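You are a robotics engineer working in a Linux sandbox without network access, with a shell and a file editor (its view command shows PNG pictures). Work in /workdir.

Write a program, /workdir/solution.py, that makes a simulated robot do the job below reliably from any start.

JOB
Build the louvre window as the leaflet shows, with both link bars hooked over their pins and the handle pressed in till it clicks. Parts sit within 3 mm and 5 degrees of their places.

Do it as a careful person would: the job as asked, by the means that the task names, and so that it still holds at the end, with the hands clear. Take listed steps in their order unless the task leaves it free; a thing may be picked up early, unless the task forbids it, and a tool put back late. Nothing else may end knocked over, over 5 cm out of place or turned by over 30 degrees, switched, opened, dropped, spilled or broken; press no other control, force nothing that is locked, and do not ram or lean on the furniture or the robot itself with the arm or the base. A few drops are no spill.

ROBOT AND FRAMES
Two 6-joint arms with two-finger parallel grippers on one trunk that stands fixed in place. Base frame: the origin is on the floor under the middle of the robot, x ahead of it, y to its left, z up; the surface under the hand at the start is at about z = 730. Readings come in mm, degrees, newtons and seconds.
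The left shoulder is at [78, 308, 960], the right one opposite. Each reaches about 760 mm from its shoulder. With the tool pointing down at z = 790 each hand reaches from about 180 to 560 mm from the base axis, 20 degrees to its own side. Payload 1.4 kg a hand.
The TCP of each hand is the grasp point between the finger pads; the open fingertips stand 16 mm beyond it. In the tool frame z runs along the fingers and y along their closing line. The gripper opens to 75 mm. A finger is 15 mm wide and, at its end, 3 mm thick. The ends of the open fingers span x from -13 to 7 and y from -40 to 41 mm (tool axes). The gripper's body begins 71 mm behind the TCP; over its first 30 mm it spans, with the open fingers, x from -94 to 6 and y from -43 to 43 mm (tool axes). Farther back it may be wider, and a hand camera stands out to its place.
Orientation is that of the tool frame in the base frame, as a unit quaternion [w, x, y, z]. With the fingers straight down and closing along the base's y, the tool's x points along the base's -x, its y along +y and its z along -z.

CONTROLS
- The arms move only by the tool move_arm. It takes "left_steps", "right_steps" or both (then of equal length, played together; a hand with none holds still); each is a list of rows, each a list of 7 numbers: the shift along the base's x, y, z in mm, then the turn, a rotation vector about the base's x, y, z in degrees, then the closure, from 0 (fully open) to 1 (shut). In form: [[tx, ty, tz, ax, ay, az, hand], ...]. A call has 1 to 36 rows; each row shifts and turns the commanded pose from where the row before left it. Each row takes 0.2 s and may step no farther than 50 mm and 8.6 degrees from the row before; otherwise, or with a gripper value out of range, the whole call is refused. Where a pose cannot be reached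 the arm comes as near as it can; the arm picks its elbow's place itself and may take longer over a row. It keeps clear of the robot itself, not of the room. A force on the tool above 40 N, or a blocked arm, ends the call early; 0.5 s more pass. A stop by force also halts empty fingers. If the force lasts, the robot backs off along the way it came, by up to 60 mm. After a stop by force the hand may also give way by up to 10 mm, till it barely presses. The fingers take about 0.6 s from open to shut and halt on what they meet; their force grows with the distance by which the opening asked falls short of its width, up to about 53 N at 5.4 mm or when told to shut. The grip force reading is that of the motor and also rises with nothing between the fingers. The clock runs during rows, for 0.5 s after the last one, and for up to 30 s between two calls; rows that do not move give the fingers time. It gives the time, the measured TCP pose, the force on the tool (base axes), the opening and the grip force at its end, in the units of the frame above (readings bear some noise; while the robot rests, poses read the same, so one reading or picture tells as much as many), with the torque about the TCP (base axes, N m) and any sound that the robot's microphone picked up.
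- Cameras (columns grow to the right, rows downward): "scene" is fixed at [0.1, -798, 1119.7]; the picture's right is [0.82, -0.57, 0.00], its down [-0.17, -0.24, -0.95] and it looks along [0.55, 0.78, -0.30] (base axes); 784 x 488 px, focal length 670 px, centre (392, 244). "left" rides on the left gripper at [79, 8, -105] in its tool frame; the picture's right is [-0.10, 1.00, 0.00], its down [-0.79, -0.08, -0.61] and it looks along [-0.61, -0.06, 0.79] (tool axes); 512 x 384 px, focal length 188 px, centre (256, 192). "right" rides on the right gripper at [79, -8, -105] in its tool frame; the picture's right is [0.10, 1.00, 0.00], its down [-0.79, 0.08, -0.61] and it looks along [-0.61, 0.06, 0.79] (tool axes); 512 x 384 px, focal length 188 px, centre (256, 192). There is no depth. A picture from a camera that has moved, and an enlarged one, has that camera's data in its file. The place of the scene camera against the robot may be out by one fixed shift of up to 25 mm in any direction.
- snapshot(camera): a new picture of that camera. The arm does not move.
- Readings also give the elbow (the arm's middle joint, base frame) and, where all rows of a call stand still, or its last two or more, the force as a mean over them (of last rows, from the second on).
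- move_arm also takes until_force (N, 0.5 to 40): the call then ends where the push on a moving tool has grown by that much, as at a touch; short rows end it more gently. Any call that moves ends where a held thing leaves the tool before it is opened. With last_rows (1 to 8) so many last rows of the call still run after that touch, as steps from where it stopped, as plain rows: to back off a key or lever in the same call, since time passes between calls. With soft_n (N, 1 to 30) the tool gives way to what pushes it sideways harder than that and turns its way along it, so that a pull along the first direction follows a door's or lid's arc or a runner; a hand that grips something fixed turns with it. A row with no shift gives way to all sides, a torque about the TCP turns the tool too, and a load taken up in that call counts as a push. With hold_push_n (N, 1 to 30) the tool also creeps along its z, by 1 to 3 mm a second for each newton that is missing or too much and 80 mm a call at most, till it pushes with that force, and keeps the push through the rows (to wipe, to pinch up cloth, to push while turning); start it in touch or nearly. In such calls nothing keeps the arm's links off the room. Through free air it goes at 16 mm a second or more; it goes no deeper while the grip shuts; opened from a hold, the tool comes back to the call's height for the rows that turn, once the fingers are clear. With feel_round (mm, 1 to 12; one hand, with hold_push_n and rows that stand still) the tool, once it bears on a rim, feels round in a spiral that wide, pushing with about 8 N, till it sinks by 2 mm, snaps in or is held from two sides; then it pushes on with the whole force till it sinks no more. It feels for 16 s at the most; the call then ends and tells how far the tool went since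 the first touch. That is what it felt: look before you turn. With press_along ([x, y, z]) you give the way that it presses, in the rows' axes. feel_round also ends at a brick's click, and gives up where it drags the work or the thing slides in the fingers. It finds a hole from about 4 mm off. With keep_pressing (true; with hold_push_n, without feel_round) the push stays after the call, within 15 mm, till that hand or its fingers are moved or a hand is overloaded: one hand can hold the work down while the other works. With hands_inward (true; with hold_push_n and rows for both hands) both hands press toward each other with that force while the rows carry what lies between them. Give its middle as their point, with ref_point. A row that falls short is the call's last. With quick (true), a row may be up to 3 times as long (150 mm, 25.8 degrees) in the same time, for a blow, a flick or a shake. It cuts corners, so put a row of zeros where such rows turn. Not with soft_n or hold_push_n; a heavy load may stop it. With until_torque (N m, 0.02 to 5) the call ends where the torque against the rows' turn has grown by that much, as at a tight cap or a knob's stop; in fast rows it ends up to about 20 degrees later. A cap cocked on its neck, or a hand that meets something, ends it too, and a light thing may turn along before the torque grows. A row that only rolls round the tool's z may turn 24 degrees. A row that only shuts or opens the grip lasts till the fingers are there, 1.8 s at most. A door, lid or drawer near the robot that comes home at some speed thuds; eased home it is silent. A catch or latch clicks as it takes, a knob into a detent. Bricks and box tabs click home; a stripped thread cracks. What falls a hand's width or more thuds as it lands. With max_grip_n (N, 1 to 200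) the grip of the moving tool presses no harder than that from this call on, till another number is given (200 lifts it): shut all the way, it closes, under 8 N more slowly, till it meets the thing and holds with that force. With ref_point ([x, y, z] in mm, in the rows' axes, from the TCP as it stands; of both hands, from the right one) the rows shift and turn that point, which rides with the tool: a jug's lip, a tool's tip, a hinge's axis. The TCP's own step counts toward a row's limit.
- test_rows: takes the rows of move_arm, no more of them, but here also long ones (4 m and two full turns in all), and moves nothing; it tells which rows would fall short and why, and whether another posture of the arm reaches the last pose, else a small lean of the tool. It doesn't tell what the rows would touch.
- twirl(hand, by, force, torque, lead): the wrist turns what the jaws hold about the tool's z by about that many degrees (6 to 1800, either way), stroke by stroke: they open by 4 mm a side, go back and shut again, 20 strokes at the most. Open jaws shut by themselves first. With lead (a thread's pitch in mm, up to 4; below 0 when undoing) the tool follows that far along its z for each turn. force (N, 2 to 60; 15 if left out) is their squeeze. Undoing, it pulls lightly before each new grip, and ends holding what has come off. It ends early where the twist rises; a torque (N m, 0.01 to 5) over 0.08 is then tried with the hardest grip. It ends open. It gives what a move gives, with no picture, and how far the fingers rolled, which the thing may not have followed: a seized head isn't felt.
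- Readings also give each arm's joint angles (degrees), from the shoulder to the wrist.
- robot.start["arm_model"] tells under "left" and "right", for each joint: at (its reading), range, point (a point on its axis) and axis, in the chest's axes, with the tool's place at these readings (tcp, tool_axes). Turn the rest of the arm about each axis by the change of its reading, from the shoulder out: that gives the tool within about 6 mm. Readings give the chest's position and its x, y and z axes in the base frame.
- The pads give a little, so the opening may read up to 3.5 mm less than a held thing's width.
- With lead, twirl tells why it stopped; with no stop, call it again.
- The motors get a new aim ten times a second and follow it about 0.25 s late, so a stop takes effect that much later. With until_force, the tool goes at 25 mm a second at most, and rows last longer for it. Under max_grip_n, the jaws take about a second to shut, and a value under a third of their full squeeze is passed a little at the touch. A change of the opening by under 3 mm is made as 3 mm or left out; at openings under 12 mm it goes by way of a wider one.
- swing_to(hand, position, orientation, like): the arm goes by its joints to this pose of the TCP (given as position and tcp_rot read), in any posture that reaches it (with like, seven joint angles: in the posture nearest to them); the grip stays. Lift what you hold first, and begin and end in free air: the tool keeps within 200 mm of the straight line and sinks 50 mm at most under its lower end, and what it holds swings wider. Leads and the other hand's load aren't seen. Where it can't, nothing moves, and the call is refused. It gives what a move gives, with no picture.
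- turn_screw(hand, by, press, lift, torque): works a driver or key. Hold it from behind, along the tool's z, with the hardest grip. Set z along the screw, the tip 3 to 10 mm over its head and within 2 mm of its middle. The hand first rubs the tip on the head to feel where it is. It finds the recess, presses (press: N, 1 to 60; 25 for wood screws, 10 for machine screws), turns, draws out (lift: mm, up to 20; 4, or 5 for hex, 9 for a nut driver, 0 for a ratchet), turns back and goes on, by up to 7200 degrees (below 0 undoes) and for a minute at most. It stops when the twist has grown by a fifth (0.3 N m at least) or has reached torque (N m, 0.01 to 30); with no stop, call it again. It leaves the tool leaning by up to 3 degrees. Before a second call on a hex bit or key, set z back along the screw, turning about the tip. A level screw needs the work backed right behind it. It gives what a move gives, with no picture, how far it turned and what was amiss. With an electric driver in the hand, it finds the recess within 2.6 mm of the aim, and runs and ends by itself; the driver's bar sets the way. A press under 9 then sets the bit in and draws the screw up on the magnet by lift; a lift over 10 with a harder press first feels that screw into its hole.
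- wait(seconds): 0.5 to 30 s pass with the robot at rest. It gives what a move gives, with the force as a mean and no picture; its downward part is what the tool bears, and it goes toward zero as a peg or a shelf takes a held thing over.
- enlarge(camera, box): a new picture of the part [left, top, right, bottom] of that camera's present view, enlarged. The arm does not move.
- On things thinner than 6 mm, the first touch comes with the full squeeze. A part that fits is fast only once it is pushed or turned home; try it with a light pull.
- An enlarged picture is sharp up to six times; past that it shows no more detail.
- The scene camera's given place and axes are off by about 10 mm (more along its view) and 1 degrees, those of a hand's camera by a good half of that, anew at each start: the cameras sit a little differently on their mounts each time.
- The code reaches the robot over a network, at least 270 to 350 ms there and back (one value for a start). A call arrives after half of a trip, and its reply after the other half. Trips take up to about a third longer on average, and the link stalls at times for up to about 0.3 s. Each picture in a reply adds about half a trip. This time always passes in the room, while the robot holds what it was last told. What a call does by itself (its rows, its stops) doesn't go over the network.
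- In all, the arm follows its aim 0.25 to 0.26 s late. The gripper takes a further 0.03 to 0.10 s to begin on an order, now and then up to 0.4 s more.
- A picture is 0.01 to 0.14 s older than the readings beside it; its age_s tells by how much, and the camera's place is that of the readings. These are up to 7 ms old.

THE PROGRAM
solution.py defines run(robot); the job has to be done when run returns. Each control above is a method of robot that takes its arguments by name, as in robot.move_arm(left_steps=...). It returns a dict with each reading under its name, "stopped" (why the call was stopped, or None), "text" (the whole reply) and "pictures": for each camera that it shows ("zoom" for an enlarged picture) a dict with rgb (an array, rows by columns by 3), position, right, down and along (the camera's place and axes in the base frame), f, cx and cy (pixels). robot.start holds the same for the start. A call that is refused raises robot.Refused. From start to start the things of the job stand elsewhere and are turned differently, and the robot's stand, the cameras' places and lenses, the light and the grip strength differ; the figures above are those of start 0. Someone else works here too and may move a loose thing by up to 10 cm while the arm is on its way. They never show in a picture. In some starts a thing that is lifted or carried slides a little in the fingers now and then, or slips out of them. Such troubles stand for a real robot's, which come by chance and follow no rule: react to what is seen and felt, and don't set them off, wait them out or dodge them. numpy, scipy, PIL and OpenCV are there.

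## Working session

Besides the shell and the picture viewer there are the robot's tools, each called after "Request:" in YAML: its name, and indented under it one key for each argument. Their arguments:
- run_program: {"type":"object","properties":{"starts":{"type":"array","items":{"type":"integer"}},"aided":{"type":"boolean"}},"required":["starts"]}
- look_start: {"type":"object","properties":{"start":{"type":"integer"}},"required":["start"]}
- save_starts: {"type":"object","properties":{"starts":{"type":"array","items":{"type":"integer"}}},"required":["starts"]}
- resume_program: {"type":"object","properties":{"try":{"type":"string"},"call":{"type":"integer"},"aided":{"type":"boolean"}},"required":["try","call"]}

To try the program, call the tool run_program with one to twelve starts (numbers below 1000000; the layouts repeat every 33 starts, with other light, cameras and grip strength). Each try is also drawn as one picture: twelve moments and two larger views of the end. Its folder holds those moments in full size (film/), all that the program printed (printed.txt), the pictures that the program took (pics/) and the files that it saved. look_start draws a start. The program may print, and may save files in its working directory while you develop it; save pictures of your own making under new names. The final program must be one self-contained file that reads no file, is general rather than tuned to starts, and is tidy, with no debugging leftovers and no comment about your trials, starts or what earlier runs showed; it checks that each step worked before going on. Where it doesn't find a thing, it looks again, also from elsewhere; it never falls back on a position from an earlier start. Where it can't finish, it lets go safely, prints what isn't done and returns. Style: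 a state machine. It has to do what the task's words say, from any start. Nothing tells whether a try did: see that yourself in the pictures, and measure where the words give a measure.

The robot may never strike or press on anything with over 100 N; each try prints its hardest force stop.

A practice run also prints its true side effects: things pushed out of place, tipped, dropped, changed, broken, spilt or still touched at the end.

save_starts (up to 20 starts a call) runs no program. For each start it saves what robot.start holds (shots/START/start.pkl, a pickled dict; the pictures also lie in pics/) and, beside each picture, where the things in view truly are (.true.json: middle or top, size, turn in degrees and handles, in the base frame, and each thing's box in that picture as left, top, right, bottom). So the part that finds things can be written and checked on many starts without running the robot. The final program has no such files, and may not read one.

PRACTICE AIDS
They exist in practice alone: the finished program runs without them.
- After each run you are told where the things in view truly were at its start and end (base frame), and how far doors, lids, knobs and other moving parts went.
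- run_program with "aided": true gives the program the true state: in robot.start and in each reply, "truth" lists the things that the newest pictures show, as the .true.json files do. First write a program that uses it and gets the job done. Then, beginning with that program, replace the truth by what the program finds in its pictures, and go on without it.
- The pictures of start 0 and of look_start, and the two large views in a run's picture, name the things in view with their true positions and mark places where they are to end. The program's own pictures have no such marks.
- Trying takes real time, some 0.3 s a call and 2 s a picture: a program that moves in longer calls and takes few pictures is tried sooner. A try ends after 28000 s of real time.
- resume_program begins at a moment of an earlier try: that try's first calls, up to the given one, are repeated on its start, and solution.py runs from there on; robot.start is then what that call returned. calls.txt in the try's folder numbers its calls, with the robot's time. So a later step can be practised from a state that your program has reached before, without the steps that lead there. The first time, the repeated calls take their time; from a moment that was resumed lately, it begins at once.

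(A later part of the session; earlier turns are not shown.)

```bash
cd /workdir; cat src/g_plans.py
```

```text
# ---------------------------------------------------------------- grasps and plans

FINGERTIP, BACK_OFF = 16.0, 48.0
HANDOVER_COST, DRAG_COST = 120.0, 300.0
SWAY = np.array([(x, y, 1.5, 0) for x in (-3.5, 3.5) for y in (-3.5, 3.5)])
PAD = np.array([0.0, 0.0, 9.0])
CLOSING = {"x": turn("z", 90) @ turn("x", 180), "y": turn("x", 180), "z": turn("x", 90)}
Pinch = collections.namedtuple("Pinch", "centre axis width angles beyond cost")


class Kind:
    """A kind of part: its shape, the turns that leave it the same, and the ways to hold it.

    A pinch has the pads close on a point along an axis, from several angles, with the tips so far beyond the point.
    The part comes out of its rack by lift. It is measured at rise above its seat, and its tips begin to go in at
    entry above it; it is pressed home with one of the forces (N) after the other. Its twins are poses that look much
    like it. It counts as seen where pictures bear out the share sure of its outline.
    """

    def __init__(self, name, shape, symmetries, pinches, lift, rise, entry, tips, forces=(7, 12), twins=(), sure=SURE):
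        self.name, self.shape, self.symmetries = name, shape, np.reshape(symmetries, (-1, 4, 4))
        self.lift, self.rise, self.entry, self.tips = lift, rise, entry, np.array(tips, float)
        self.forces, self.twins, self.sure = forces, twins, sure
        rows = [(S @ shift(*pinch.centre) @ CLOSING[pinch.axis] @ turn("y", angle) @ turn("z", flip)
                 @ shift(0, 0, pinch.beyond - FINGERTIP), pinch.width, pinch.cost)
                for pinch in pinches for S in self.symmetries for angle in pinch.angles for flip in (0, 180)]
        grasps, widths, costs = map(np.array, zip(*rows))
        keep = np.zeros(len(rows), bool)
        keep[np.unique(grasps.round(2).reshape(-1, 16) + 0.0, axis=0, return_index=True)[1]] = True
        keep &= Thing(shape, np.eye(4)).clearance(carry(grasps, hand_balls(widths + 2))) > 0
        self.grasps, self.widths, self.costs = grasps[keep], widths[keep], costs[keep]

    def pairs(self):
        """For each two grasps, the cost of having both on the part at once."""
        return np.array([self.beside(grasp) for grasp in self.grasps])

    def beside(self, grasp):
        """For each grasp, the cost of taking it while another hand has this one."""
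        room = hand_room(carry(inv(grasp) @ self.grasps, hand_balls(self.widths + 16)))
        facing = self.grasps[:, :3, 2] @ grasp[:3, 2]
        return np.where((room > 3) & (facing < 0.55), 8 * np.maximum(14 - room, 0) + 20 * np.maximum(facing, 0), np.inf)


@functools.cache
def hand_field():
    """Distances from a hand with any opening up to 50 mm, on a grid of 4 mm in the tool's axes."""
    balls = hand_balls(np.array([8, 30, 50])).reshape(-1, 4)
    points = block(*(np.arange(-a, b, 4) for a, b in ((140, 148), (100, 104), (240, 60))))
    return np.concatenate([(cdist(some, balls[:, :3]) - balls[:, 3]).min(1)
                           for some in np.array_split(points, 40)]).reshape(72, 51, 75)


def hand_room(balls):
    """The least distance from a hand to each set of balls, which are given in its tool's axes."""
    cells = np.clip(((balls[..., :3] + [140, 100, 240]) / 4).round().astype(int), 0, [71, 50, 74])
    outside = norm(balls[..., :3] + [140, 100, 240] - 4 * cells)
    inside = hand_field()[cells[..., 0], cells[..., 1], cells[..., 2]].clip(0)
    return (np.hypot(inside, outside) - balls[..., 3]).min(-1)


AROUND, ABOVE = range(0, 360, 15), range(-60, 61, 12)
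CLIPS = Kind("clip", CLIP, np.eye(4), [
    Pinch((0, 0, 36), "x", 32.5, AROUND, 7, 0), Pinch((0, 0, 27), "x", 32.5, AROUND, 7, 12),
    Pinch((0, 0, 44), "x", 32.5, AROUND, 7, 12),
    Pinch((-1, 0, PIN_Z), "x", 30.5, AROUND, 7, 25), Pinch((-7, 0, 60), "x", 19, AROUND, 7, 25),
    Pinch((-7, 0, 5), "x", 19, AROUND, 7, 25),
    Pinch((-7, 0, 77), "y", 12, range(-108, 109, 12), 9, 0), Pinch((10, 0, 34), "y", 16, range(0, 360, 30), 7, 10),
    Pinch((-7, 0, 6), "y", 12, range(135, 286, 15), 7, 10)], lift=30, rise=58, entry=26, tips=[(12, 0, 14)],
    twins=[shift(x, 0, 45) @ turn(axis, 180) @ shift(-x, 0, -45) for axis, x in (("x", 0), ("y", -7), ("z", -7))])
SLATS = Kind("slat", SLAT, turn("z", [[0], [180]]) @ shift(0, 0, 50) @ turn("x", [0, 180]) @ shift(0, 0, -50), [
    Pinch((0, 0, 82), "y", 5, ABOVE, 14, 0), Pinch((35, 0, 82), "y", 5, ABOVE, 14, 25),
    Pinch((70, 0, 82), "y", 5, ABOVE, 14, 70), Pinch((86, 0, 50), "y", 5, (-120, -90, -60, 60, 90, 120), 14, 80)],
    lift=50, rise=108, entry=86, tips=[(-105, 0, 0), (105, 0, 0)])
BARS = Kind("link bar", BAR, turn("z", [0, 180]), [
    Pinch((44, 0, 18), "y", 4, ABOVE, 6, 0), Pinch((32, 0, 18), "y", 4, ABOVE, 6, 5),
    Pinch((56, 0, 18), "y", 4, ABOVE, 6, 12), Pinch((0, 0, 14), "y", 4, range(0, 360, 30), 7, 0),
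    Pinch((0, 0, 12), "z", 24, range(-30, 211, 30), 2, 30)],
    lift=25, rise=46, entry=19, tips=[(-SOCKET_PITCH, 0, 0), (SOCKET_PITCH, 0, 0)], sure=0.48)
HANDLES = Kind("handle", HANDLE, turn("z", np.arange(0, 360, 20)), [
    Pinch((0, 0, 62), "y", 17, range(0, 121, 15), 9, 0), Pinch((0, 0, 20), "y", 8, (90, 120, 150, 180), 5, 20)],
    lift=28, rise=36, entry=BUSH_TOP - HANDLE_Z, tips=[(0, 0, 0)], forces=(22, 28, 34, 34), sure=0.5)

Step = collections.namedtuple("Step", "kind seat name")
STEPS = (
    [Step(CLIPS, shift(side * JAMB, y, 5) @ turn("z", 90 - 90 * side), f"a clip in the jamb {word} the bush")
     for side, word in ((-1, "without"), (1, "with")) for y in (SOCKET_PITCH, 0, -SOCKET_PITCH)]
    + [Step(SLATS, shift(0, y, 9), "a slat") for y in (SOCKET_PITCH, 0, -SOCKET_PITCH)]
    + [Step(BARS, shift(side * BAR_X, 0, PIN_Z + 8 - NOTCH_TOP) @ turn("z", 90), "a link bar") for side in (-1, 1)]
    + [Step(HANDLES, shift(*BUSH, HANDLE_Z), "the handle")])
Pick = collections.namedtuple("Pick", "cost arm part grasp width opening")
Drag = collections.namedtuple("Drag", "cost arm part tool motion")


class Planner(Scene):
    """Chooses grasps, and the hands that a part goes through on the way to its seat."""

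    def strain(self, arm, q):
        """The cost of postures near the joints' limits; the first axis runs over the poses of one movement."""
        return np.nan_to_num(70 * np.exp(-arm.room(q).min(0) / 6), nan=np.inf)

    def placings(self, arm, step, grasps, widths):
        """The cost of seating the part with each grasp, in each of its equal poses."""
        seats = self.frame.T @ step.seat @ step.kind.symmetries
        tools, widths = seats @ grasps[:, None], np.repeat(widths[:, None], len(seats), 1)
        lean = np.degrees(np.arccos(np.clip(-tools[..., 2, 2], -1, 1)))
        lifts = shift(0, 0, np.array([0, 0.5, 1]) * step.kind.rise)[:, None, None]
        q = arm.ik(np.concatenate([lifts @ tools, [tools @ shift(0, 0, -35)]]), margin=0)
        costs = self.strain(arm, q) + lean ** 2 / 40 + np.where(lean > 66, np.inf, 0)
        if step.kind is CLIPS:
            costs += 15 * (grasps[:, 0, 0] < 0)[:, None]
        if step.kind is HANDLES:
            costs[costs > np.sort(costs, 1)[:, 1:2]] = np.inf
        open_ = np.isfinite(costs)
        q = q[:, open_]
        balls = arm.balls(q, widths[open_] + 10)
        pressing = q[0] + arm.yielding(q[0], -step.kind.forces[-2] * UP, arm.fk(q[0])[..., :3, 3])
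        room = np.min([self.clearance(balls, most=6).min(0), arm.own_room(q, balls).min(0), 3 * arm.room(pressing),
                       arm.own_room(pressing, arm.balls(pressing, widths[open_])) - 3], 0)
        costs[open_] += np.where(room > 0.5, 6 * np.maximum(6 - room, 0), np.inf)
        costs[open_] += 8 * np.maximum(np.abs(pressing - q[0]).max(1) - 11, 0)
        return costs

    def prospects(self, step):
        """For each arm and grasp, the cost of getting the part seated from there, with up to three handovers."""
        kind = step.kind
        values = {arm: self.placings(arm, step, kind.grasps, kind.widths).min(1) + kind.costs for arm in self.arms}
        for _ in range(3):
            passed = {arm: (kind.pairs + values[self.other(arm)]).min(1) for arm in self.arms}
            values = {arm: np.minimum(values[arm], HANDOVER_COST + kind.costs + passed[arm]) for arm in self.arms}
        return values

    def pickings(self, arm, kind, part, values):
        """The best way for the arm to pick the part up, given what each grasp is worth afterwards; or None."""
        index, roll, lift = grid(np.flatnonzero(np.isfinite(values)), (-8, 0, 8), (0, 2, 4))
        index = index.astype(int)
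        tools = shift(0, 0, lift) @ part.T @ kind.grasps[index] @ shift(0, 0, 9) @ turn("x", roll) @ shift(0, 0, -9)
        away = [tools @ shift(0, 0, -back) for back in (0, 14, BACK_OFF)]
        q = arm.ik(np.array([*away, shift(0, 0, kind.lift) @ tools]), margin=0)
        costs = values[index] + self.strain(arm, q) + 30 * (1 + tools[:, 2, 2]) + 1.2 * np.abs(roll) + 9 * lift
        costs += self.random.uniform(0, 25 * part.failures, len(costs))
        best = np.flatnonzero(np.isfinite(costs) & (tools[:, 2, 2] < 0))
        best = best[np.argsort(costs[best])[:500]]
        index, tools, q, costs = index[best], tools[best], q[:, best], costs[best]
        widths, soft, picks = kind.widths[index], self.loose(CLIP), []
        for margin, cost in ((12, 0), (7, 12), (4, 35)) if len(best) else ():
            balls = arm.balls(q[[0, 0, 1, 2]], widths + 2 * margin * np.array([[0], [1], [1], [1]]))
            hard = self.clearance(balls, [part, *soft], 0).min(0)
            beside = self.apart(balls[1] + SWAY[:, None, None], [part, *soft], 0).min(0)
            others = np.min([np.full(len(best), 30)]
                            + [thing.clearance(balls, 4).min(0) for thing in soft if thing is not part], 0)
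            total = costs + cost - 28 * beside + 14 * np.maximum(4 - others, 0)
            total[(hard < -1.2) | (others < -2.5) | (arm.own_room(q[[0, 0, 1, 2]], balls).min(0) < 0)] = np.inf
            k = total.argmin()
            if np.isfinite(total[k]):
                picks.append(Pick(total[k], arm, part, inv(part.T) @ tools[k], widths[k], widths[k] + 2 * margin))
        return min(picks, key=lambda pick: pick.cost, default=None)

    def burden(self, part):
        """The cost of taking a part that others lie on, or that was hard to make out or to pick."""
        raised = np.array([part.balls + [0, 0, h, 0] for h in (0, 6, 14, 24)])
        rooms = [thing.clearance(raised) for thing in self.loose(part.shape) if thing is not part]
        covered = sum(room[1:].min() < min(room[0] - 1.5, -1) for room in rooms)
        return 150 * covered + 400 * max(SURE + 0.08 - part.merit, 0) + 60 * part.failures

    def choose(self, step, parts):
        """The best pick for a step among these parts, or a drag that makes a better one possible; or None."""
        def cost(plan):
            return plan.cost + self.burden(plan.part) if plan else np.inf

        values, pairs = self.prospects(step), list(itertools.product(self.arms, parts))
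        plans = [self.pickings(arm, step.kind, part, values[arm]) for arm, part in pairs]
        dbg.log("picks", [(p.arm.side, p.part.centre.round(), int(p.cost), int(self.burden(p.part))) for p in plans if p])  #DEV
        if step.kind is not SLATS and all(not plan or plan.cost > values[plan.arm].min() + DRAG_COST for plan in plans):
            plans += [self.plan_drag(arm, step.kind, part, values[arm]) for arm, part in pairs]
            dbg.log("drags", [(p.arm.side, p.part.centre.round(), int(p.cost), gap(p.motion @ p.tool, p.tool)[[0, 1, 5]]) for p in plans[len(pairs):] if p])  #DEV
        return min(plans, key=cost, default=None)

    def comfort(self, arm, balls, skip):
        """The cost of leaving a part's balls at places where they are hemmed in or hard to reach."""
        x, y, _ = np.moveaxis(balls[..., :3].mean(-2), -1, 0)
        far = np.hypot(x - arm.base()[0, 3], y - arm.base()[1, 3]) - 480
        return 4 * (35 - self.apart(balls, skip, 35)) + np.maximum([far, 300 - x, (-400 - y) / 2], 0).sum(0)

    def hardship(self, arm, kind, part, values, motions):
        """Roughly what it would cost to pick a part up after each of these motions over the table."""
        tools = part.T @ kind.grasps
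        index = np.flatnonzero((tools[:, 2, 2] < -0.75) & (np.abs(tools[:, 2, 1]) < 0.3))
        tools = shift(0, 0, 8) @ motions[:, None] @ tools[index]
        costs = values[index] + self.strain(arm, arm.ik(np.array([tools, tools @ shift(0, 0, -BACK_OFF)])))
        near = np.nonzero(np.isfinite(costs))
        hands = carry(tools[near], hand_balls(kind.widths[index[near[1]]] + 20)[:, ::3])
        costs[near] += 25 * (6 - self.apart(hands, [part], 6))
        return costs.min(1, initial=700)

    def drags(self, arm, kind, part, values):
        """Paths along which a part can be dragged, and what each costs till it is picked, further drags included."""
        x, y, spin = grid(np.arange(-175, 176, 25), np.arange(-175, 176, 25), np.arange(-75, 76, 25))
        steps, marks = np.c_[x, y, 0 * x, np.outer(spin, UP)], np.c_[x, y, spin]
        paths = nudge(np.eye(4), np.multiply.outer(np.linspace(0, 1, 9), steps), part.centre)
        swept = carry(paths[1:], part.balls[::len(part.balls) // 40 + 1] + [0, 0, 1.5, 0])
        bumps = 40 * np.maximum(-self.apart(swept, [part, *self.loose(CLIP)], 1), 0)
        places = 0.4 * self.comfort(arm, swept[-1], [part]) + bumps[-1]
        direct = later = places + self.hardship(arm, kind, part, values, paths[-1])
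        hops = cdist(marks, marks)
        hops = np.where(hops < 40, 0.25 * hops + 0.2 * places, np.inf)
        for _ in range(12):
            later = np.minimum(later, (hops + later).min(1))
        costs = np.minimum(direct, later + DRAG_COST / 2) + bumps.max(0) + 0.3 * norm(marks * [1, 1, 1.5])
        return paths[:, norm(marks) > 0], costs[norm(marks) > 0]

    def plan_drag(self, arm, kind, part, values, count=12000):
        """The best way to drag and turn a part into the open, with the shut fingertips on top of it; or None."""
        balls = part.balls[self.random.integers(len(part.balls), size=count)]
        fingers = np.c_[self.random.normal(size=(count, 2)) * self.random.uniform(0, 1.5, (count, 1)), -np.ones(count)]
        tips = heading(fingers, self.random.normal(size=(count, 3)), balls[:, :3] + balls[:, 3:] * UP)
        tools = tips @ shift(0, 0, -FINGERTIP)
        q = arm.ik(shift(0, 0, [[35], [3]]) @ tools)
        able = np.flatnonzero(np.isfinite(q[..., 0]).all(0))[:1000]
        hand, light = arm.balls(q[:, able], 0.0), [part, *self.loose(CLIP)]
        able = able[np.minimum(self.clearance(hand, light, 3) - 2, self.apart(hand, most=1)).min(0) > 0]
        if not len(able):
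            return None
        paths, efforts = self.drags(arm, kind, part, values)
        efforts += self.random.uniform(0, 30 * part.failures, len(efforts))
        some = np.argsort(efforts)[(600 * self.random.random(count) ** 3).astype(int)]
        able = self.random.choice(able, count)
        paths, tools = paths[::2, some], tools[able]
        q = arm.ik(shift(0, 0, 3) @ paths @ tools)
        costs = efforts[some] + self.strain(arm, q) + 80 * (1 + tools[:, 2, 2]) + norm(balls[able, :3] - part.centre)
        for k in np.argsort(costs)[:min(500, np.isfinite(costs).sum())]:
            hand = arm.balls(q[:, k], 0.0)
            if min(self.clearance(hand, light).min() - 2, arm.own_room(q[:, k], hand).min() - 8) > 0:
                return Drag(costs[k] + DRAG_COST / 2, arm, part, tools[k], paths[-1, k])
        return None

    def plan_lay_down(self, arm, count=40000):
        """A tool pose at which the held part touches a free part of the table and lies as low as it can."""
        part = arm.held
        parts = pose(Rotation.random(count, self.random).as_matrix()) @ shift(*-part.shape.centre)
        balls = carry(parts, part.shape.balls[::len(part.shape.balls) // 40 + 1])
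        heights = -(balls[..., 2] - balls[..., 3]).min(1)
        x, y = self.random.uniform([300, -480], [620, 480], (count, 2)).T
        tools = shift(x, y, TABLE + heights) @ parts @ inv(arm.grip)
        q = arm.ik(shift(0, 0, [[0], [45]]) @ tools)
        hand = carry(tools, hand_balls(arm.width + 16)[::6])
        costs = self.strain(arm, q) + 4 * heights
        costs[(hand[..., 2] - hand[..., 3]).min(1) <= TABLE + 3] = np.inf
        best = np.argsort(costs)[:min(600, np.isfinite(costs).sum())]
        costs = costs[best] + self.comfort(arm, carry(tools[best] @ arm.grip, part.shape.balls), [])
        for k in best[np.argsort(costs)]:
            hand = self.balls(arm, q[:, k], arm.width + 16, load=False)
            if min(self.clearance(hand).min(), arm.own_room(q[:, k], hand).min()) > 2:
                return tools[k]
        raise Setback("there is no free place on the table")

    def meeting(self, giver, kind, grasp, width):
        """Joint angles at which the other hand can come in to this grasp on the giver's part, with their cost."""
        taker, count = self.other(giver), 30000
        axes = Rotation.random(count, self.random).as_matrix()
        places = self.random.uniform([250, -170, TABLE + 130], [480, 200, TABLE + 300], (count, 3))
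        parts = pose(axes, places) @ shift(*-kind.shape.centre)
        parts = parts[np.isfinite(giver.ik(parts @ inv(giver.grip), margin=6)[:, 0])]
        ways = shift(0, 0, [[0], [-BACK_OFF]])
        gives, takes = giver.ik(parts @ inv(giver.grip) @ ways, margin=6), taker.ik(parts @ grasp @ ways, margin=6)
        costs = (self.strain(giver, gives) + self.strain(taker, takes) + 0.2 * (parts[:, 2, 3] - TABLE)
                 + 0.2 * (norm(gives[0] - giver.q) + norm(takes[0] - Calibration.USUAL)))
        for k in np.argsort(costs)[:min(60, np.isfinite(costs).sum())]:
            one, two = self.balls(giver, gives[:, k]), taker.balls(takes[:, k], width + 24)
            links = sum(map(len, LINK_BALLS))
            apart = min(between(one[0, :links], two[0]), between(two[0, :links], one[0]))
            rooms = [self.clearance(one).min(), self.clearance(two).min(), apart - 10, between(one[0], two[1]) + 12,
                     giver.own_room(gives[:, k], one).min() + 20, taker.own_room(takes[:, k], two).min() + 20]
            if min(rooms) > 25:
                return costs[k], gives[0, k], takes[1, k]
        return None

    def plan_handover(self, giver, step):
        """The other hand's grasp, its width, and the joint angles of both arms as that hand comes in."""
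        kind, plans = step.kind, []
        costs = kind.beside(inv(giver.grip)) + self.prospects(step)[self.other(giver)]
        for tried, k in enumerate(np.argsort(costs)[:min(24, np.isfinite(costs).sum())]):
            if plans and tried >= 5:
                break
            meeting = self.meeting(giver, kind, kind.grasps[k], kind.widths[k])
            if meeting:
                plans.append((costs[k] + meeting[0], kind.grasps[k], kind.widths[k], *meeting[1:]))
        if not plans:
            raise Setback(f"the {kind.name} can't be passed to the other hand")
        return min(plans, key=lambda plan: plan[0])[1:]
```

View /tmp/s1.png

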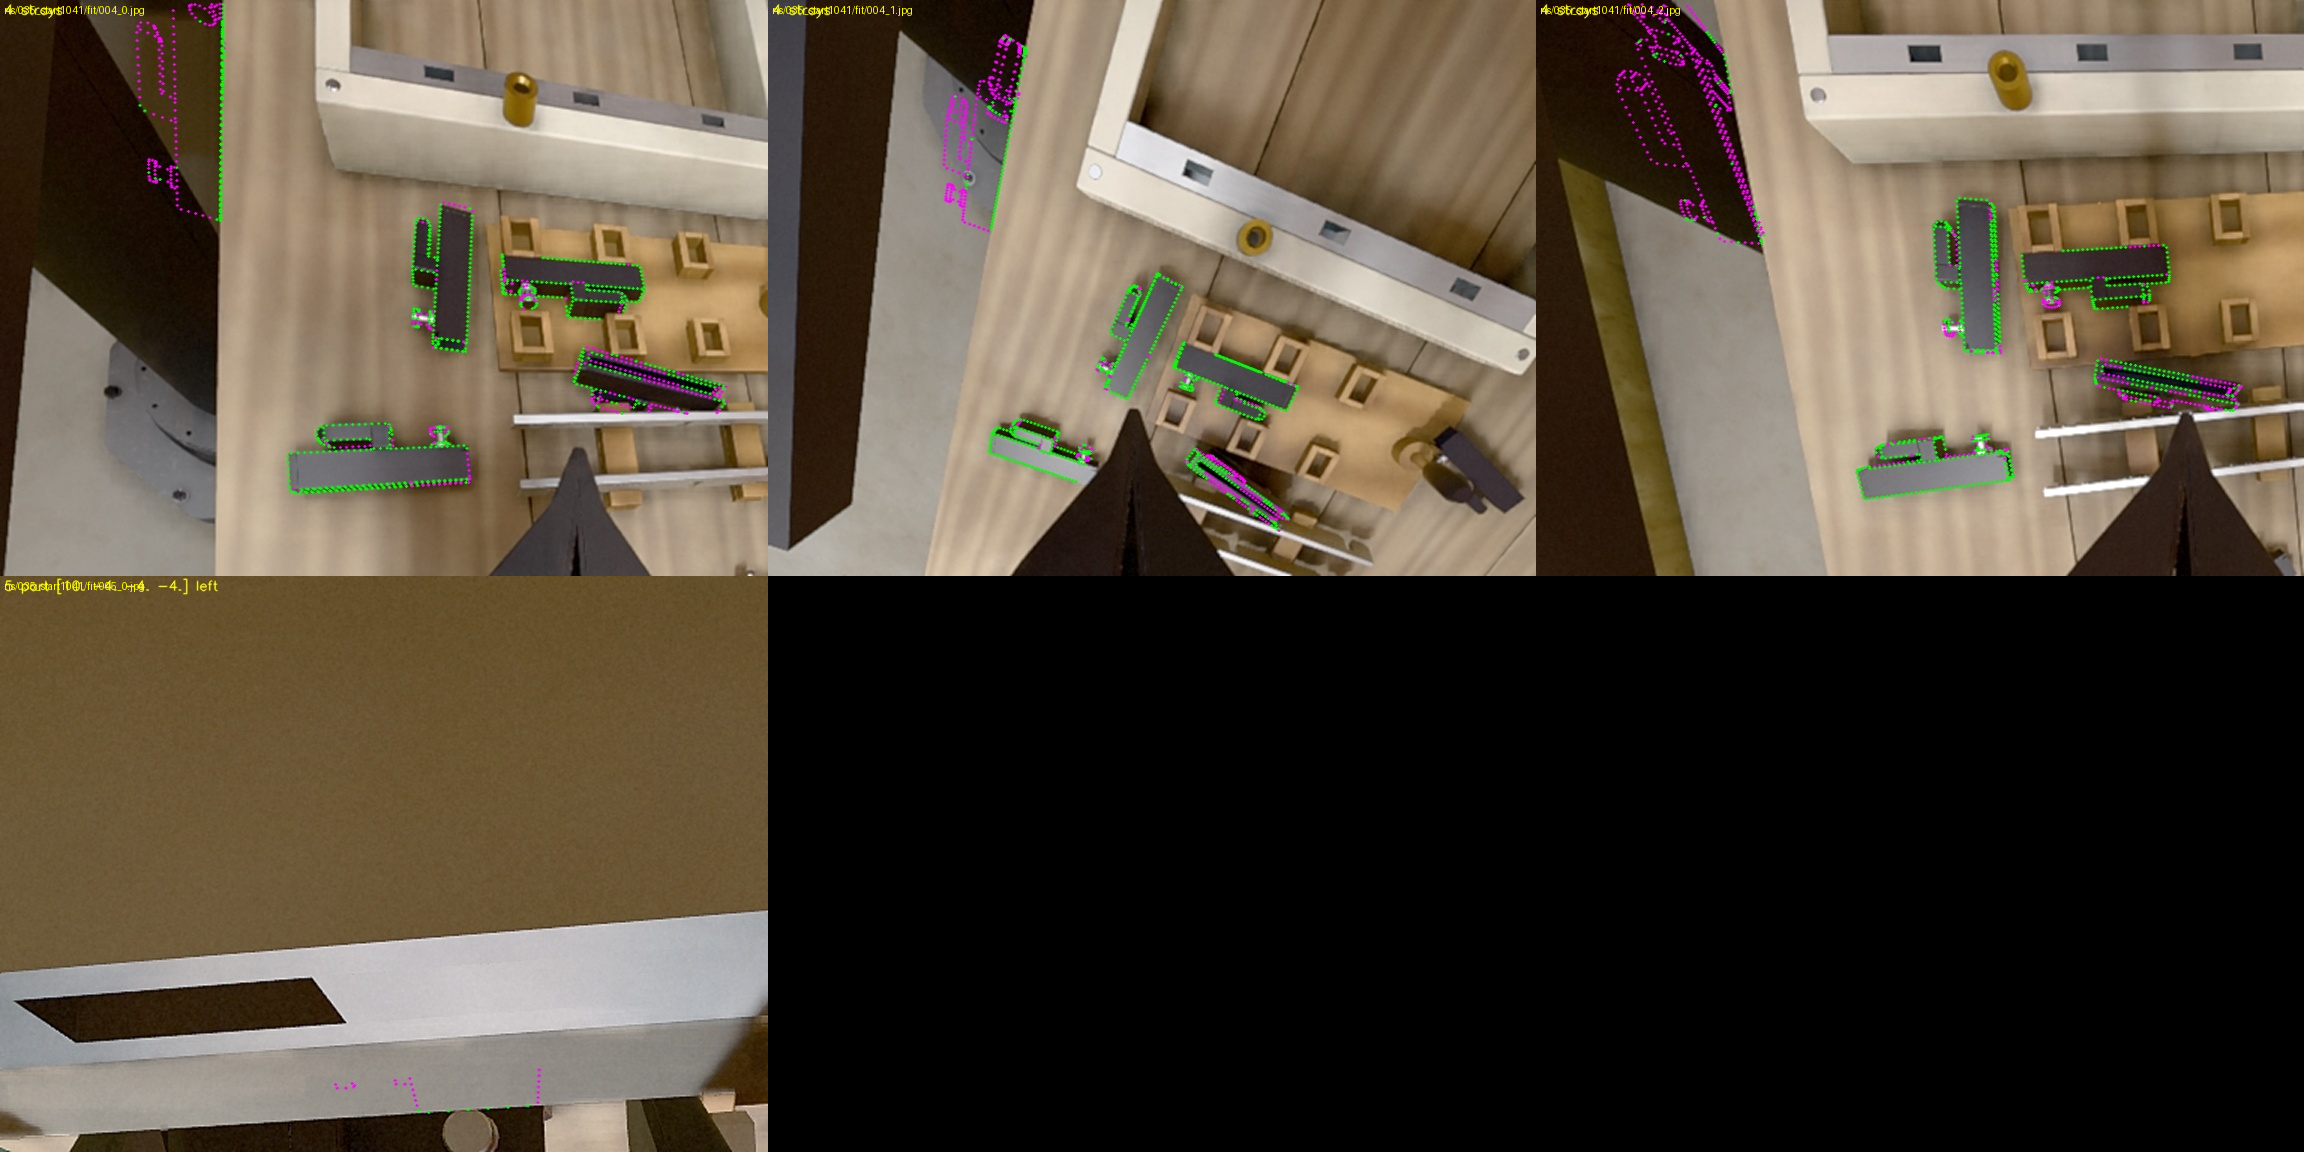

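```bash
cd /workdir; cat src/f_scene.py
```

```text
# ---------------------------------------------------------------- finding things

WORKPLACE = np.array([400.0, 50.0, TABLE + 30])
UNKNOWN = Shape([block((150, 900), (-900, 900), (0, 125)), block((500, 900), (-900, 900), (0, 190)),
                 block((570, 900), (-900, 900), (0, 270))], 900)
LOW_THINGS = Shape([block((150, 900), (-900, 900), (0, 110))], 900)
OUTSKIRTS = Shape([block((150, 900), (-900, -600), (0, 110)), block((150, 900), (580, 900), (0, 110)),
                   block((660, 900), (360, 900), (0, 270)), block((840, 900), (-900, 900), (0, 400))], 900)
FLAT_DOUBT = np.array([15, 15, 0.01, 0.01, 0.01, 8])
IN_RACK = np.array([3, 3.5, 2, 0.6, 0.6, 0.9])
SURE, GLIMPSED = 0.62, 0.35


def levelled(T):
    """The nearest pose that stands flat on the table."""
    return heading(UP, T[:3, 0], [*T[:2, 3], TABLE])


class Scene(Body):
    """Finds the frame and the parts, and keeps track of them."""

    def __init__(self, robot):
        super().__init__(robot)
        self.forget()

    def forget(self):
        """Starts with nothing known of the table, and keeps the arms above all that may be on it."""
        self.frame, self.unknown = None, Thing(UNKNOWN, shift(0, 0, TABLE))
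        self.things = [Thing(PLATFORM, shift(0, 0, TABLE)), self.unknown, Thing(OUTSKIRTS, shift(0, 0, TABLE))]
        self.calibration, self.wide_views = Calibration(self.arms), []

    def loose(self, shape):
        return [thing for thing in self.things if thing.shape is shape and thing.seat is None]

    def seated(self):
        return [thing for thing in self.things if thing.seat is not None]

    def move_frame(self, T):
        self.frame.T = T
        for part in self.seated():
            part.T = T @ part.seat

    def solids(self):
        """The things that pictures show as modelled, held ones included."""
        things = self.things + [arm.held for arm in self.arms if arm.held]
        return [thing for thing in things if thing.shape not in (UNKNOWN, LOW_THINGS, OUTSKIRTS, *RACKS.values())]

    def visit(self, wishes):
        """Takes arms to where they see points: {arm: (points, distances, cost of the directions and joint angles)}."""
        goals = {arm: REST for arm in self.arms if arm not in wishes}
        for arm, wish in wishes.items():
            other = self.other(arm)
            q = np.array([0.0, 0, 90, 80, 90, 0]) if other in wishes and other not in goals else goals.get(other)
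            goals[arm] = self.vantage(arm, *wish, [self.balls(other, q)], skip=[self.unknown])
            if goals[arm] is None:
                raise Setback(f"the {arm.side} hand finds no place to look from")
        self.travel(goals)

    def tour(self, points, distances, count):
        """Takes arms, one stop after the other, to see their points from directions far apart: {arm: points}."""
        earlier = {arm: [] for arm in points}

        def cost(arm):
            whim = self.random.normal(0, 40, 3)
            return lambda directions, q: 200 * (1 - directions[:, 2]) + directions @ whim - 320 * np.minimum(
                cdist(directions, [-UP, *earlier[arm]]).min(1), 0.75)

        for _ in range(count):
            self.visit({arm: (points[arm], distances, cost(arm)) for arm in points})
            for arm in points:
                earlier[arm].append(unit(arm.camera(arm.motors)[:3, 3] - points[arm].mean(0)))
            yield

    # -- the frame

    def match_frame(self, view, seeds):
        """The frame as one picture shows it, allowing for a camera that is some degrees off; sets the view's pose."""
        light = view.unblocked(np.log(cv2.GaussianBlur(view.image[..., 2], (0, 0), 1.2) + 12))

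        def score(poses):
            bright, dark = np.split(view.probe(light, poses, FRAME_MARKS), 2, axis=1)
            contrast = np.clip(np.nan_to_num(bright - dark), -0.2, 0.35 * FRAME_WEIGHTS ** 0.7) @ FRAME_WEIGHTS ** 0.7
            tilt = np.degrees(norm(poses[:, :2, 2]))
            sunk = put(inv(poses), view.eye)[:, 2] - (view.eye[2] - TABLE)
            return contrast - (tilt / 5) ** 2 - (sunk / 20) ** 2

        poses, scores = seeds, score(seeds)
        for count, reach in ((150, 14), (30, 7)):
            poses = distinct(poses, scores, count, reach)
            poses, scores = hunt(score, [view], FRAME, poses, reach, [40, 40, 30, 8, 8, 8], self.random, keep=20)
        trials = []
        for T in distinct(poses, scores, 3, 15):
            rate = Outline(view, Thing(FRAME, T)).rater(1.3)
            poses, scores = hunt(lambda poses: 10 * score(poses) + rate(poses), [view], FRAME, np.array([T] * 12),
                                 6, [20, 20, 20, 4, 4, 4], self.random, width=20, keep=4)
            trials.append((scores[0], poses[0]))
        T = max(trials, key=lambda trial: trial[0])[1]
        level = levelled(T)
        view.T = level @ inv(T) @ view.T
        adjust([view], [Thing(FRAME, level)], [Belief(view, [15, 15, 15, 3, 3, 3])], (2, 2, 2, 1.5))
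        dbg.log("match", [int(t[0]) for t in trials])  #DEV
        return level

    def find_frame(self, view):
        """Looks for the frame anywhere in front of the robot; the brass bush tells which way round it lies.

        Returns its pose, either way round, or None.
        """
        view.T = view.arm.camera(view.motors)
        x, y, yaw = grid(np.arange(-180, 181, 12), np.arange(-240, 241, 12), np.arange(0, 180, 5))
        frame = Thing(FRAME, self.match_frame(view, shift(WORKPLACE[0] + x, WORKPLACE[1] + y, TABLE) @ turn("z", yaw)))
        share, length = support(adjust([view], [frame], [], (2,)))
        spots = [put(frame.T @ turn("z", yaw), rod("z", BUSH, [(FRAME_TOP + 5, 5)], 8)) for yaw in (0, 180)]
        colours = [sample(view.image, view.pixels(spot)).mean(0) + 5 for spot in spots]
        brass = [np.log(green / blue) for _, green, blue in colours]
        dbg.log("frame", share, length, brass, frame.T[:3, 3])  #DEV
        if share < 0.62 or length < 950:
            return None
        if abs(brass[0] - brass[1]) > 0.3 and view.shows(spots[np.argmax(brass)]).all():
            self.frame = Thing(FRAME, frame.T @ turn("z", 180 * np.argmax(brass)))
            self.frame.merit = 1.0
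            self.things.append(self.frame)
        return frame.T

    def orient(self, view, landmarks, rough=False):
        """Sets a view's pose by things whose places are known, and returns their outlines.

        A rough search, for the frame, allows for a camera that is some centimetres off.
        """
        view.T = view.arm.camera(view.motors)
        if rough:
            slips = self.random.normal(size=(6000, 6)) * [15, 15, 12, 4, 4, 4]
            view.T = self.frame.T @ inv(self.match_frame(view, nudge(self.frame.T, slips, view.eye))) @ view.T
        return register(view, landmarks, (2 if rough else 4) * CAMERA_DOUBT, self.random, self.solids())

    def sight(self, view, landmark, rough=False):
        """Calibrates with a view of a landmark; tells whether the landmark was seen well enough for that."""
        outlines = self.orient(view, [landmark], rough)
        share, length = support(outlines)
        dbg.log("sight", view.arm.side, view.n, "%.2f %d" % (share, length), gap(view.T, view.arm.camera(view.motors)))  #DEV
        if share < 0.6 or length < 4.5 * landmark.shape.radius:
            return False
        self.calibration.add(outlines[0])
        self.calibration.solve()
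        return True

    def sight_fingers(self, arm):
        """Finds how the camera sits on the hand from a picture of the open fingers."""
        tips = Thing(fingertips(arm.opening), np.eye(4))
        view = self.look(arm, put(arm.tool, np.vstack(tips.shape.solids)))
        view.T, view.blocked[:] = arm.mount(), 9999
        rate = Outline(view, tips).rater(1.5)
        poses, _ = hunt(rate, [view], tips.shape, np.array([tips.T] * 10), 2.5, [3, 3, 4, 0.4, 0.4, 0.4], self.random)
        view.T = inv(poses[0]) @ view.T
        outlines = adjust([view], [tips], [Belief(view, [2, 2, 2, 0.3, 0.3, 0.3])], (1, 1, 0.7, 0.7))
        dbg.log("fingers", arm.side, support(outlines), gap(view.T, arm.mount()))  #DEV
        if support(outlines)[0] > 0.7:
            self.calibration.add(outlines[0], on_hand=True)
            self.calibration.solve()

    def locate_frame(self):
        """Finds the frame, and calibrates both arms by seeing it in many postures."""
        def wish(arm, points, distances, x, y):
            earlier = np.array([arm.q] + [sighting[0] for sighting in self.calibration.sightings[arm]])
            best, variety = unit([x, -y * arm.sign, 0.85]), 2 * bool(self.frame)
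            return points, distances, lambda directions, q: (220 * norm(directions - best)
                                                             - variety * np.minimum(cdist(q, earlier).min(1), 85))

        points = WORKPLACE + block((-170, 170), (-200, 200), [0])
        for lean in [(-0.1, 0.45), (0.1, 0.7), (-0.4, 0.45), (0, 0.2)] * 3:
            distances = (300, 400) if self.frame else (380, 460)
            self.visit({arm: wish(arm, points, distances, *lean) for arm in (self.right, self.left)})
            views = [self.look(arm) for arm in (self.right, self.left)]
            self.wide_views += views
            for view in views:
                T = self.frame.T if self.frame else self.find_frame(view)
                if T is not None:
                    points = put(T, block((-140, 140), (-140, 140), [FRAME_TOP]))
            if self.frame:
                for view in views:
                    self.sight(view, self.frame, rough=True) or self.sight(view, self.frame, rough=True)
                if min(map(len, self.calibration.sightings.values())) >= 4:
                    return
        raise Setback("the frame can't be seen well enough")

    # -- the parts

    def refresh(self, views):
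        for view in views:
            view.T = view.arm.camera(view.motors)
        return views

    def find_standing(self, views, shape, xs, ys, yaws, limit, least, widths, height=0.0, doubt=FLAT_DOUBT):
        """Things that stand upright, at about a known height, anywhere in a part of the table."""
        x, y, yaw = grid(xs, ys, yaws)
        seeds = shift(x, y, TABLE + height) @ turn("z", yaw)
        merit = tint(views, shape.colour, seeds, shape.spots)
        seeds = seeds[np.argsort(-merit)[:8000]]
        for thing in self.solids():
            seeds = seeds[thing.distance(put(seeds, shape.spots[::3])).min(1, initial=9) > 0]

        def prior(poses):
            return -((poses[:, 2, 3] - TABLE - height) / 25) ** 2 - 3 * (1 - poses[:, 2, 2])

        found = search(views, shape, seeds, doubt, widths, limit, least, self.random, prior)
        dbg.log("standing", shape.colour, [(gap(t.T, shift(0, 0, 0)), round(float(t.score), 2)) for t in found])  #DEV
        return found

    def find_racked(self, views, shape, low, high, limit):
        """Slats or bars that stand on edge in their rack, in a part of the table."""
        found = self.find_standing(views, shape, np.arange(low[0], high[0], 12), np.arange(low[1], high[1], 4),
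                                   np.arange(-21, 22, 3), limit, 0.1, (4, 3, 1.5), 6.0, [15, 15, 2, 0.01, 0.01, 5])
        for part in found:
            refit(views, part, IN_RACK * [4, 0.4, 0.5, 0.3, 0.3, 0.5], self.random, part.T[:3, :3])
        return found

    def confirm(self, views, parts, doubt):
        """Fits the parts' edges to the views; returns those that the views bear out, each with its merit."""
        beliefs = [Belief(view, CAMERA_DOUBT) for view in views] + [Belief(part, doubt) for part in parts]
        outlines = adjust(views, parts, beliefs, (2, 2, 1.5, 1.5), self.solids())
        for part in parts:
            share, length = support(outlines, part)
            part.merit = share * min(1, length / (6 * part.shape.radius))
            dbg.log("stray", part.centre, "%.2f %.2f %d" % (part.score, share, length), part.T[2, :3])  #DEV
        dbg.fit("strays", outlines, None, None)  #DEV
        return [part for part in parts if part.merit > 0.4]

    def find_fallen(self, views, shape, low, high, limit, found):
        """Parts that lie any way up in a part of the table, besides those found; things of like colour are left out."""
        look, alike = (FALLEN_BAR, (FRAME, SLAT, CLIP)) if shape is BAR else (shape, ())
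        known = [thing for thing in self.solids()
                 if thing.shape.colour == shape.colour or thing.shape in (LEAFLET, PLATFORM, *alike)]
        rest = [view.without(known + found) for view in views]
        if shape.colour == "dark":
            seeds, widths = tumbled(rest, look, low, high, self.solids(), self.random), (3, 1.5)
        else:
            seeds, widths = strewn(rest, look, low, high, self.random), (5, 2.5, 1.2)
        parts = search(rest, look, seeds, [10, 10, 8, 20, 20, 20], widths, limit + 1 - len(found), 0.45, self.random,
                       lambda poses: resting(shape, poses))
        for part in parts:
            part.shape = shape
        return self.confirm(views, parts, [3, 3, 3, 8, 8, 8])

    def find_strays(self, views, shape, low, high, limit):
        """Parts in a part of the table, in their rack or not; they replace those that were known there."""
        old = [part for part in self.loose(shape) if (low < part.centre[:2]).all() and (part.centre[:2] < high).all()]
        self.things = [thing for thing in self.things if thing not in old]
        found = self.confirm(views, self.find_racked(views, shape, low, high, limit), IN_RACK) if shape in RACKS else []
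        if len(found) < max(len(old), 1):
            found += self.find_fallen(views, shape, low, high, limit, found)
        for part, earlier in itertools.product(found, old):
            if norm(earlier.centre - part.centre) < 25:
                part.merit, part.failures = max(part.merit, min(earlier.merit + 0.12, SURE)), earlier.failures
        self.things += sorted(found, key=lambda part: -part.merit)[:limit]

    def find_tray(self, views):
        """The tray, that way round which the pictures bear out best; the sights of it calibrate the arm."""
        trials = []
        for yaws in (np.arange(-90, 90, 10), np.arange(90, 270, 10)):
            for tray in self.find_standing(self.refresh(views), TRAY, np.arange(260, 640, 14), np.arange(-450, 0, 14),
                                           yaws, 1, 0.15, (5, 2)):
                beliefs = [Belief(view, 2 * CAMERA_DOUBT) for view in self.refresh(views)] + [Belief(tray, FLAT_DOUBT)]
                for _ in range(2):
                    for view in views:
                        self.orient(view, [tray])
                    outlines = adjust(views, [tray], beliefs, (5, 5, 3, 3, 2, 1.5), self.solids())
                trials.append((support(outlines)[0], tray))
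        dbg.log("tray", [round(float(t[0]), 2) for t in trials])  #DEV
        share, tray = max(trials, key=lambda trial: trial[0], default=(0, None))
        if share > 0.5:
            self.things.append(tray)
            for view in views:
                self.sight(view, tray)
            self.find_handle(self.refresh(views), tray)

    def find_handle(self, views, tray):
        """The handle, where it stands in the tray's boss."""
        stand = tray.T @ shift(*BOSS, 6)
        seeds = nudge(stand, self.random.normal(size=(300, 6)) * [1, 1, 1, 4, 4, 0])
        for handle in search(views, HANDLE, seeds, [2, 2, 1, 4, 4, 0.1], (2.5, 1.2), 1, 0.3, self.random,
                             lambda poses: -np.sum((gap(poses, stand) / [10, 10, 10, 30, 30, 99]) ** 2, -1)):
            dbg.log("handle", gap(handle.T, stand), handle.score)  #DEV
            handle.merit = 1.0
            self.things.append(handle)

    def survey(self):
        """Looks over the table on both sides of the frame and notes all that is on it."""
        near, far = block((170, 480), (-540, -40), [TABLE + 15]), block((440, 780), (-520, -60), [TABLE + 15])
        rack = block((260, 620), (110, 470), [TABLE + 70])
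        views = {arm: [] for arm in self.arms}
        for _ in self.tour({self.right: near, self.left: rack}, (340, 420), 3):
            for arm, points in ((self.right, near), (self.left, rack)):
                self.wide_views.append(self.look(arm))
                self.sight(self.wide_views[-1], self.frame)
                views[arm].append(self.look(arm, points))
            views[self.right].append(self.look(self.right, far))
        self.things += self.find_standing(self.refresh(self.wide_views), LEAFLET, np.arange(460, 860, 25),
                                          np.arange(-900, 400, 25), np.arange(-16, 17, 8), 2, 0.33, (14, 6),
                                          doubt=FLAT_DOUBT * [2, 2, 1, 1, 1, 1])
        self.unknown.shape = LOW_THINGS
        for _ in self.tour({self.right: far}, (290, 380), 2):
            views[self.right].append(self.look(self.right, far))
        self.things.remove(self.unknown)
        self.find_tray(views[self.right])
        for arm, shape, y, count in ((self.left, SLAT, 0, 3), (self.right, BAR, -580, 2)):
            for part in self.find_racked(self.refresh(views[arm]), shape, (260, y), (640, y + 580), count):
                part.merit = 1.0
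                self.things += [part, Thing(RACKS[shape], levelled(part.T))]
        self.find_strays(views[self.right], CLIP, np.array([180, -580]), np.array([800, 20]), 6)

    def inspect(self, shape, centre, reach, limit):
        """Looks from three sides for parts of a shape around a point on the table."""
        arm = self.left if centre[1] > 60 else self.right
        points = block((-reach, reach), (-reach, reach), [0]) + [*centre[:2], TABLE + 15]
        views = [self.look(arm, points) for _ in self.tour({arm: points}, (130 + reach, 210 + reach), 3)]
        self.find_strays(views, shape, centre[:2] - reach, centre[:2] + reach, limit)

    def relocate_frame(self):
        """Finds the frame again after it has been moved, with all that is seated in it."""
        points = put(self.frame.T, block((-200, 200), (-200, 200), [FRAME_TOP]))
        x, y, yaw = grid(np.arange(-120, 121, 8), np.arange(-120, 121, 8), np.arange(-40, 41, 4))
        for arm in self.arms:
            for _ in self.tour({arm: points}, (380, 460), 2):
                view = self.look(arm)
                level = self.match_frame(view, self.frame.T @ shift(x, y, 0) @ turn("z", yaw))
                T = arm.camera(arm.motors) @ inv(view.T) @ level
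                if support(adjust([view], [Thing(FRAME, level)], [], (2,)))[0] > 0.5:
                    self.move_frame(levelled(T))
                    self.frame.merit = 1.0
                    return
        raise Setback("the frame can't be found again")
```

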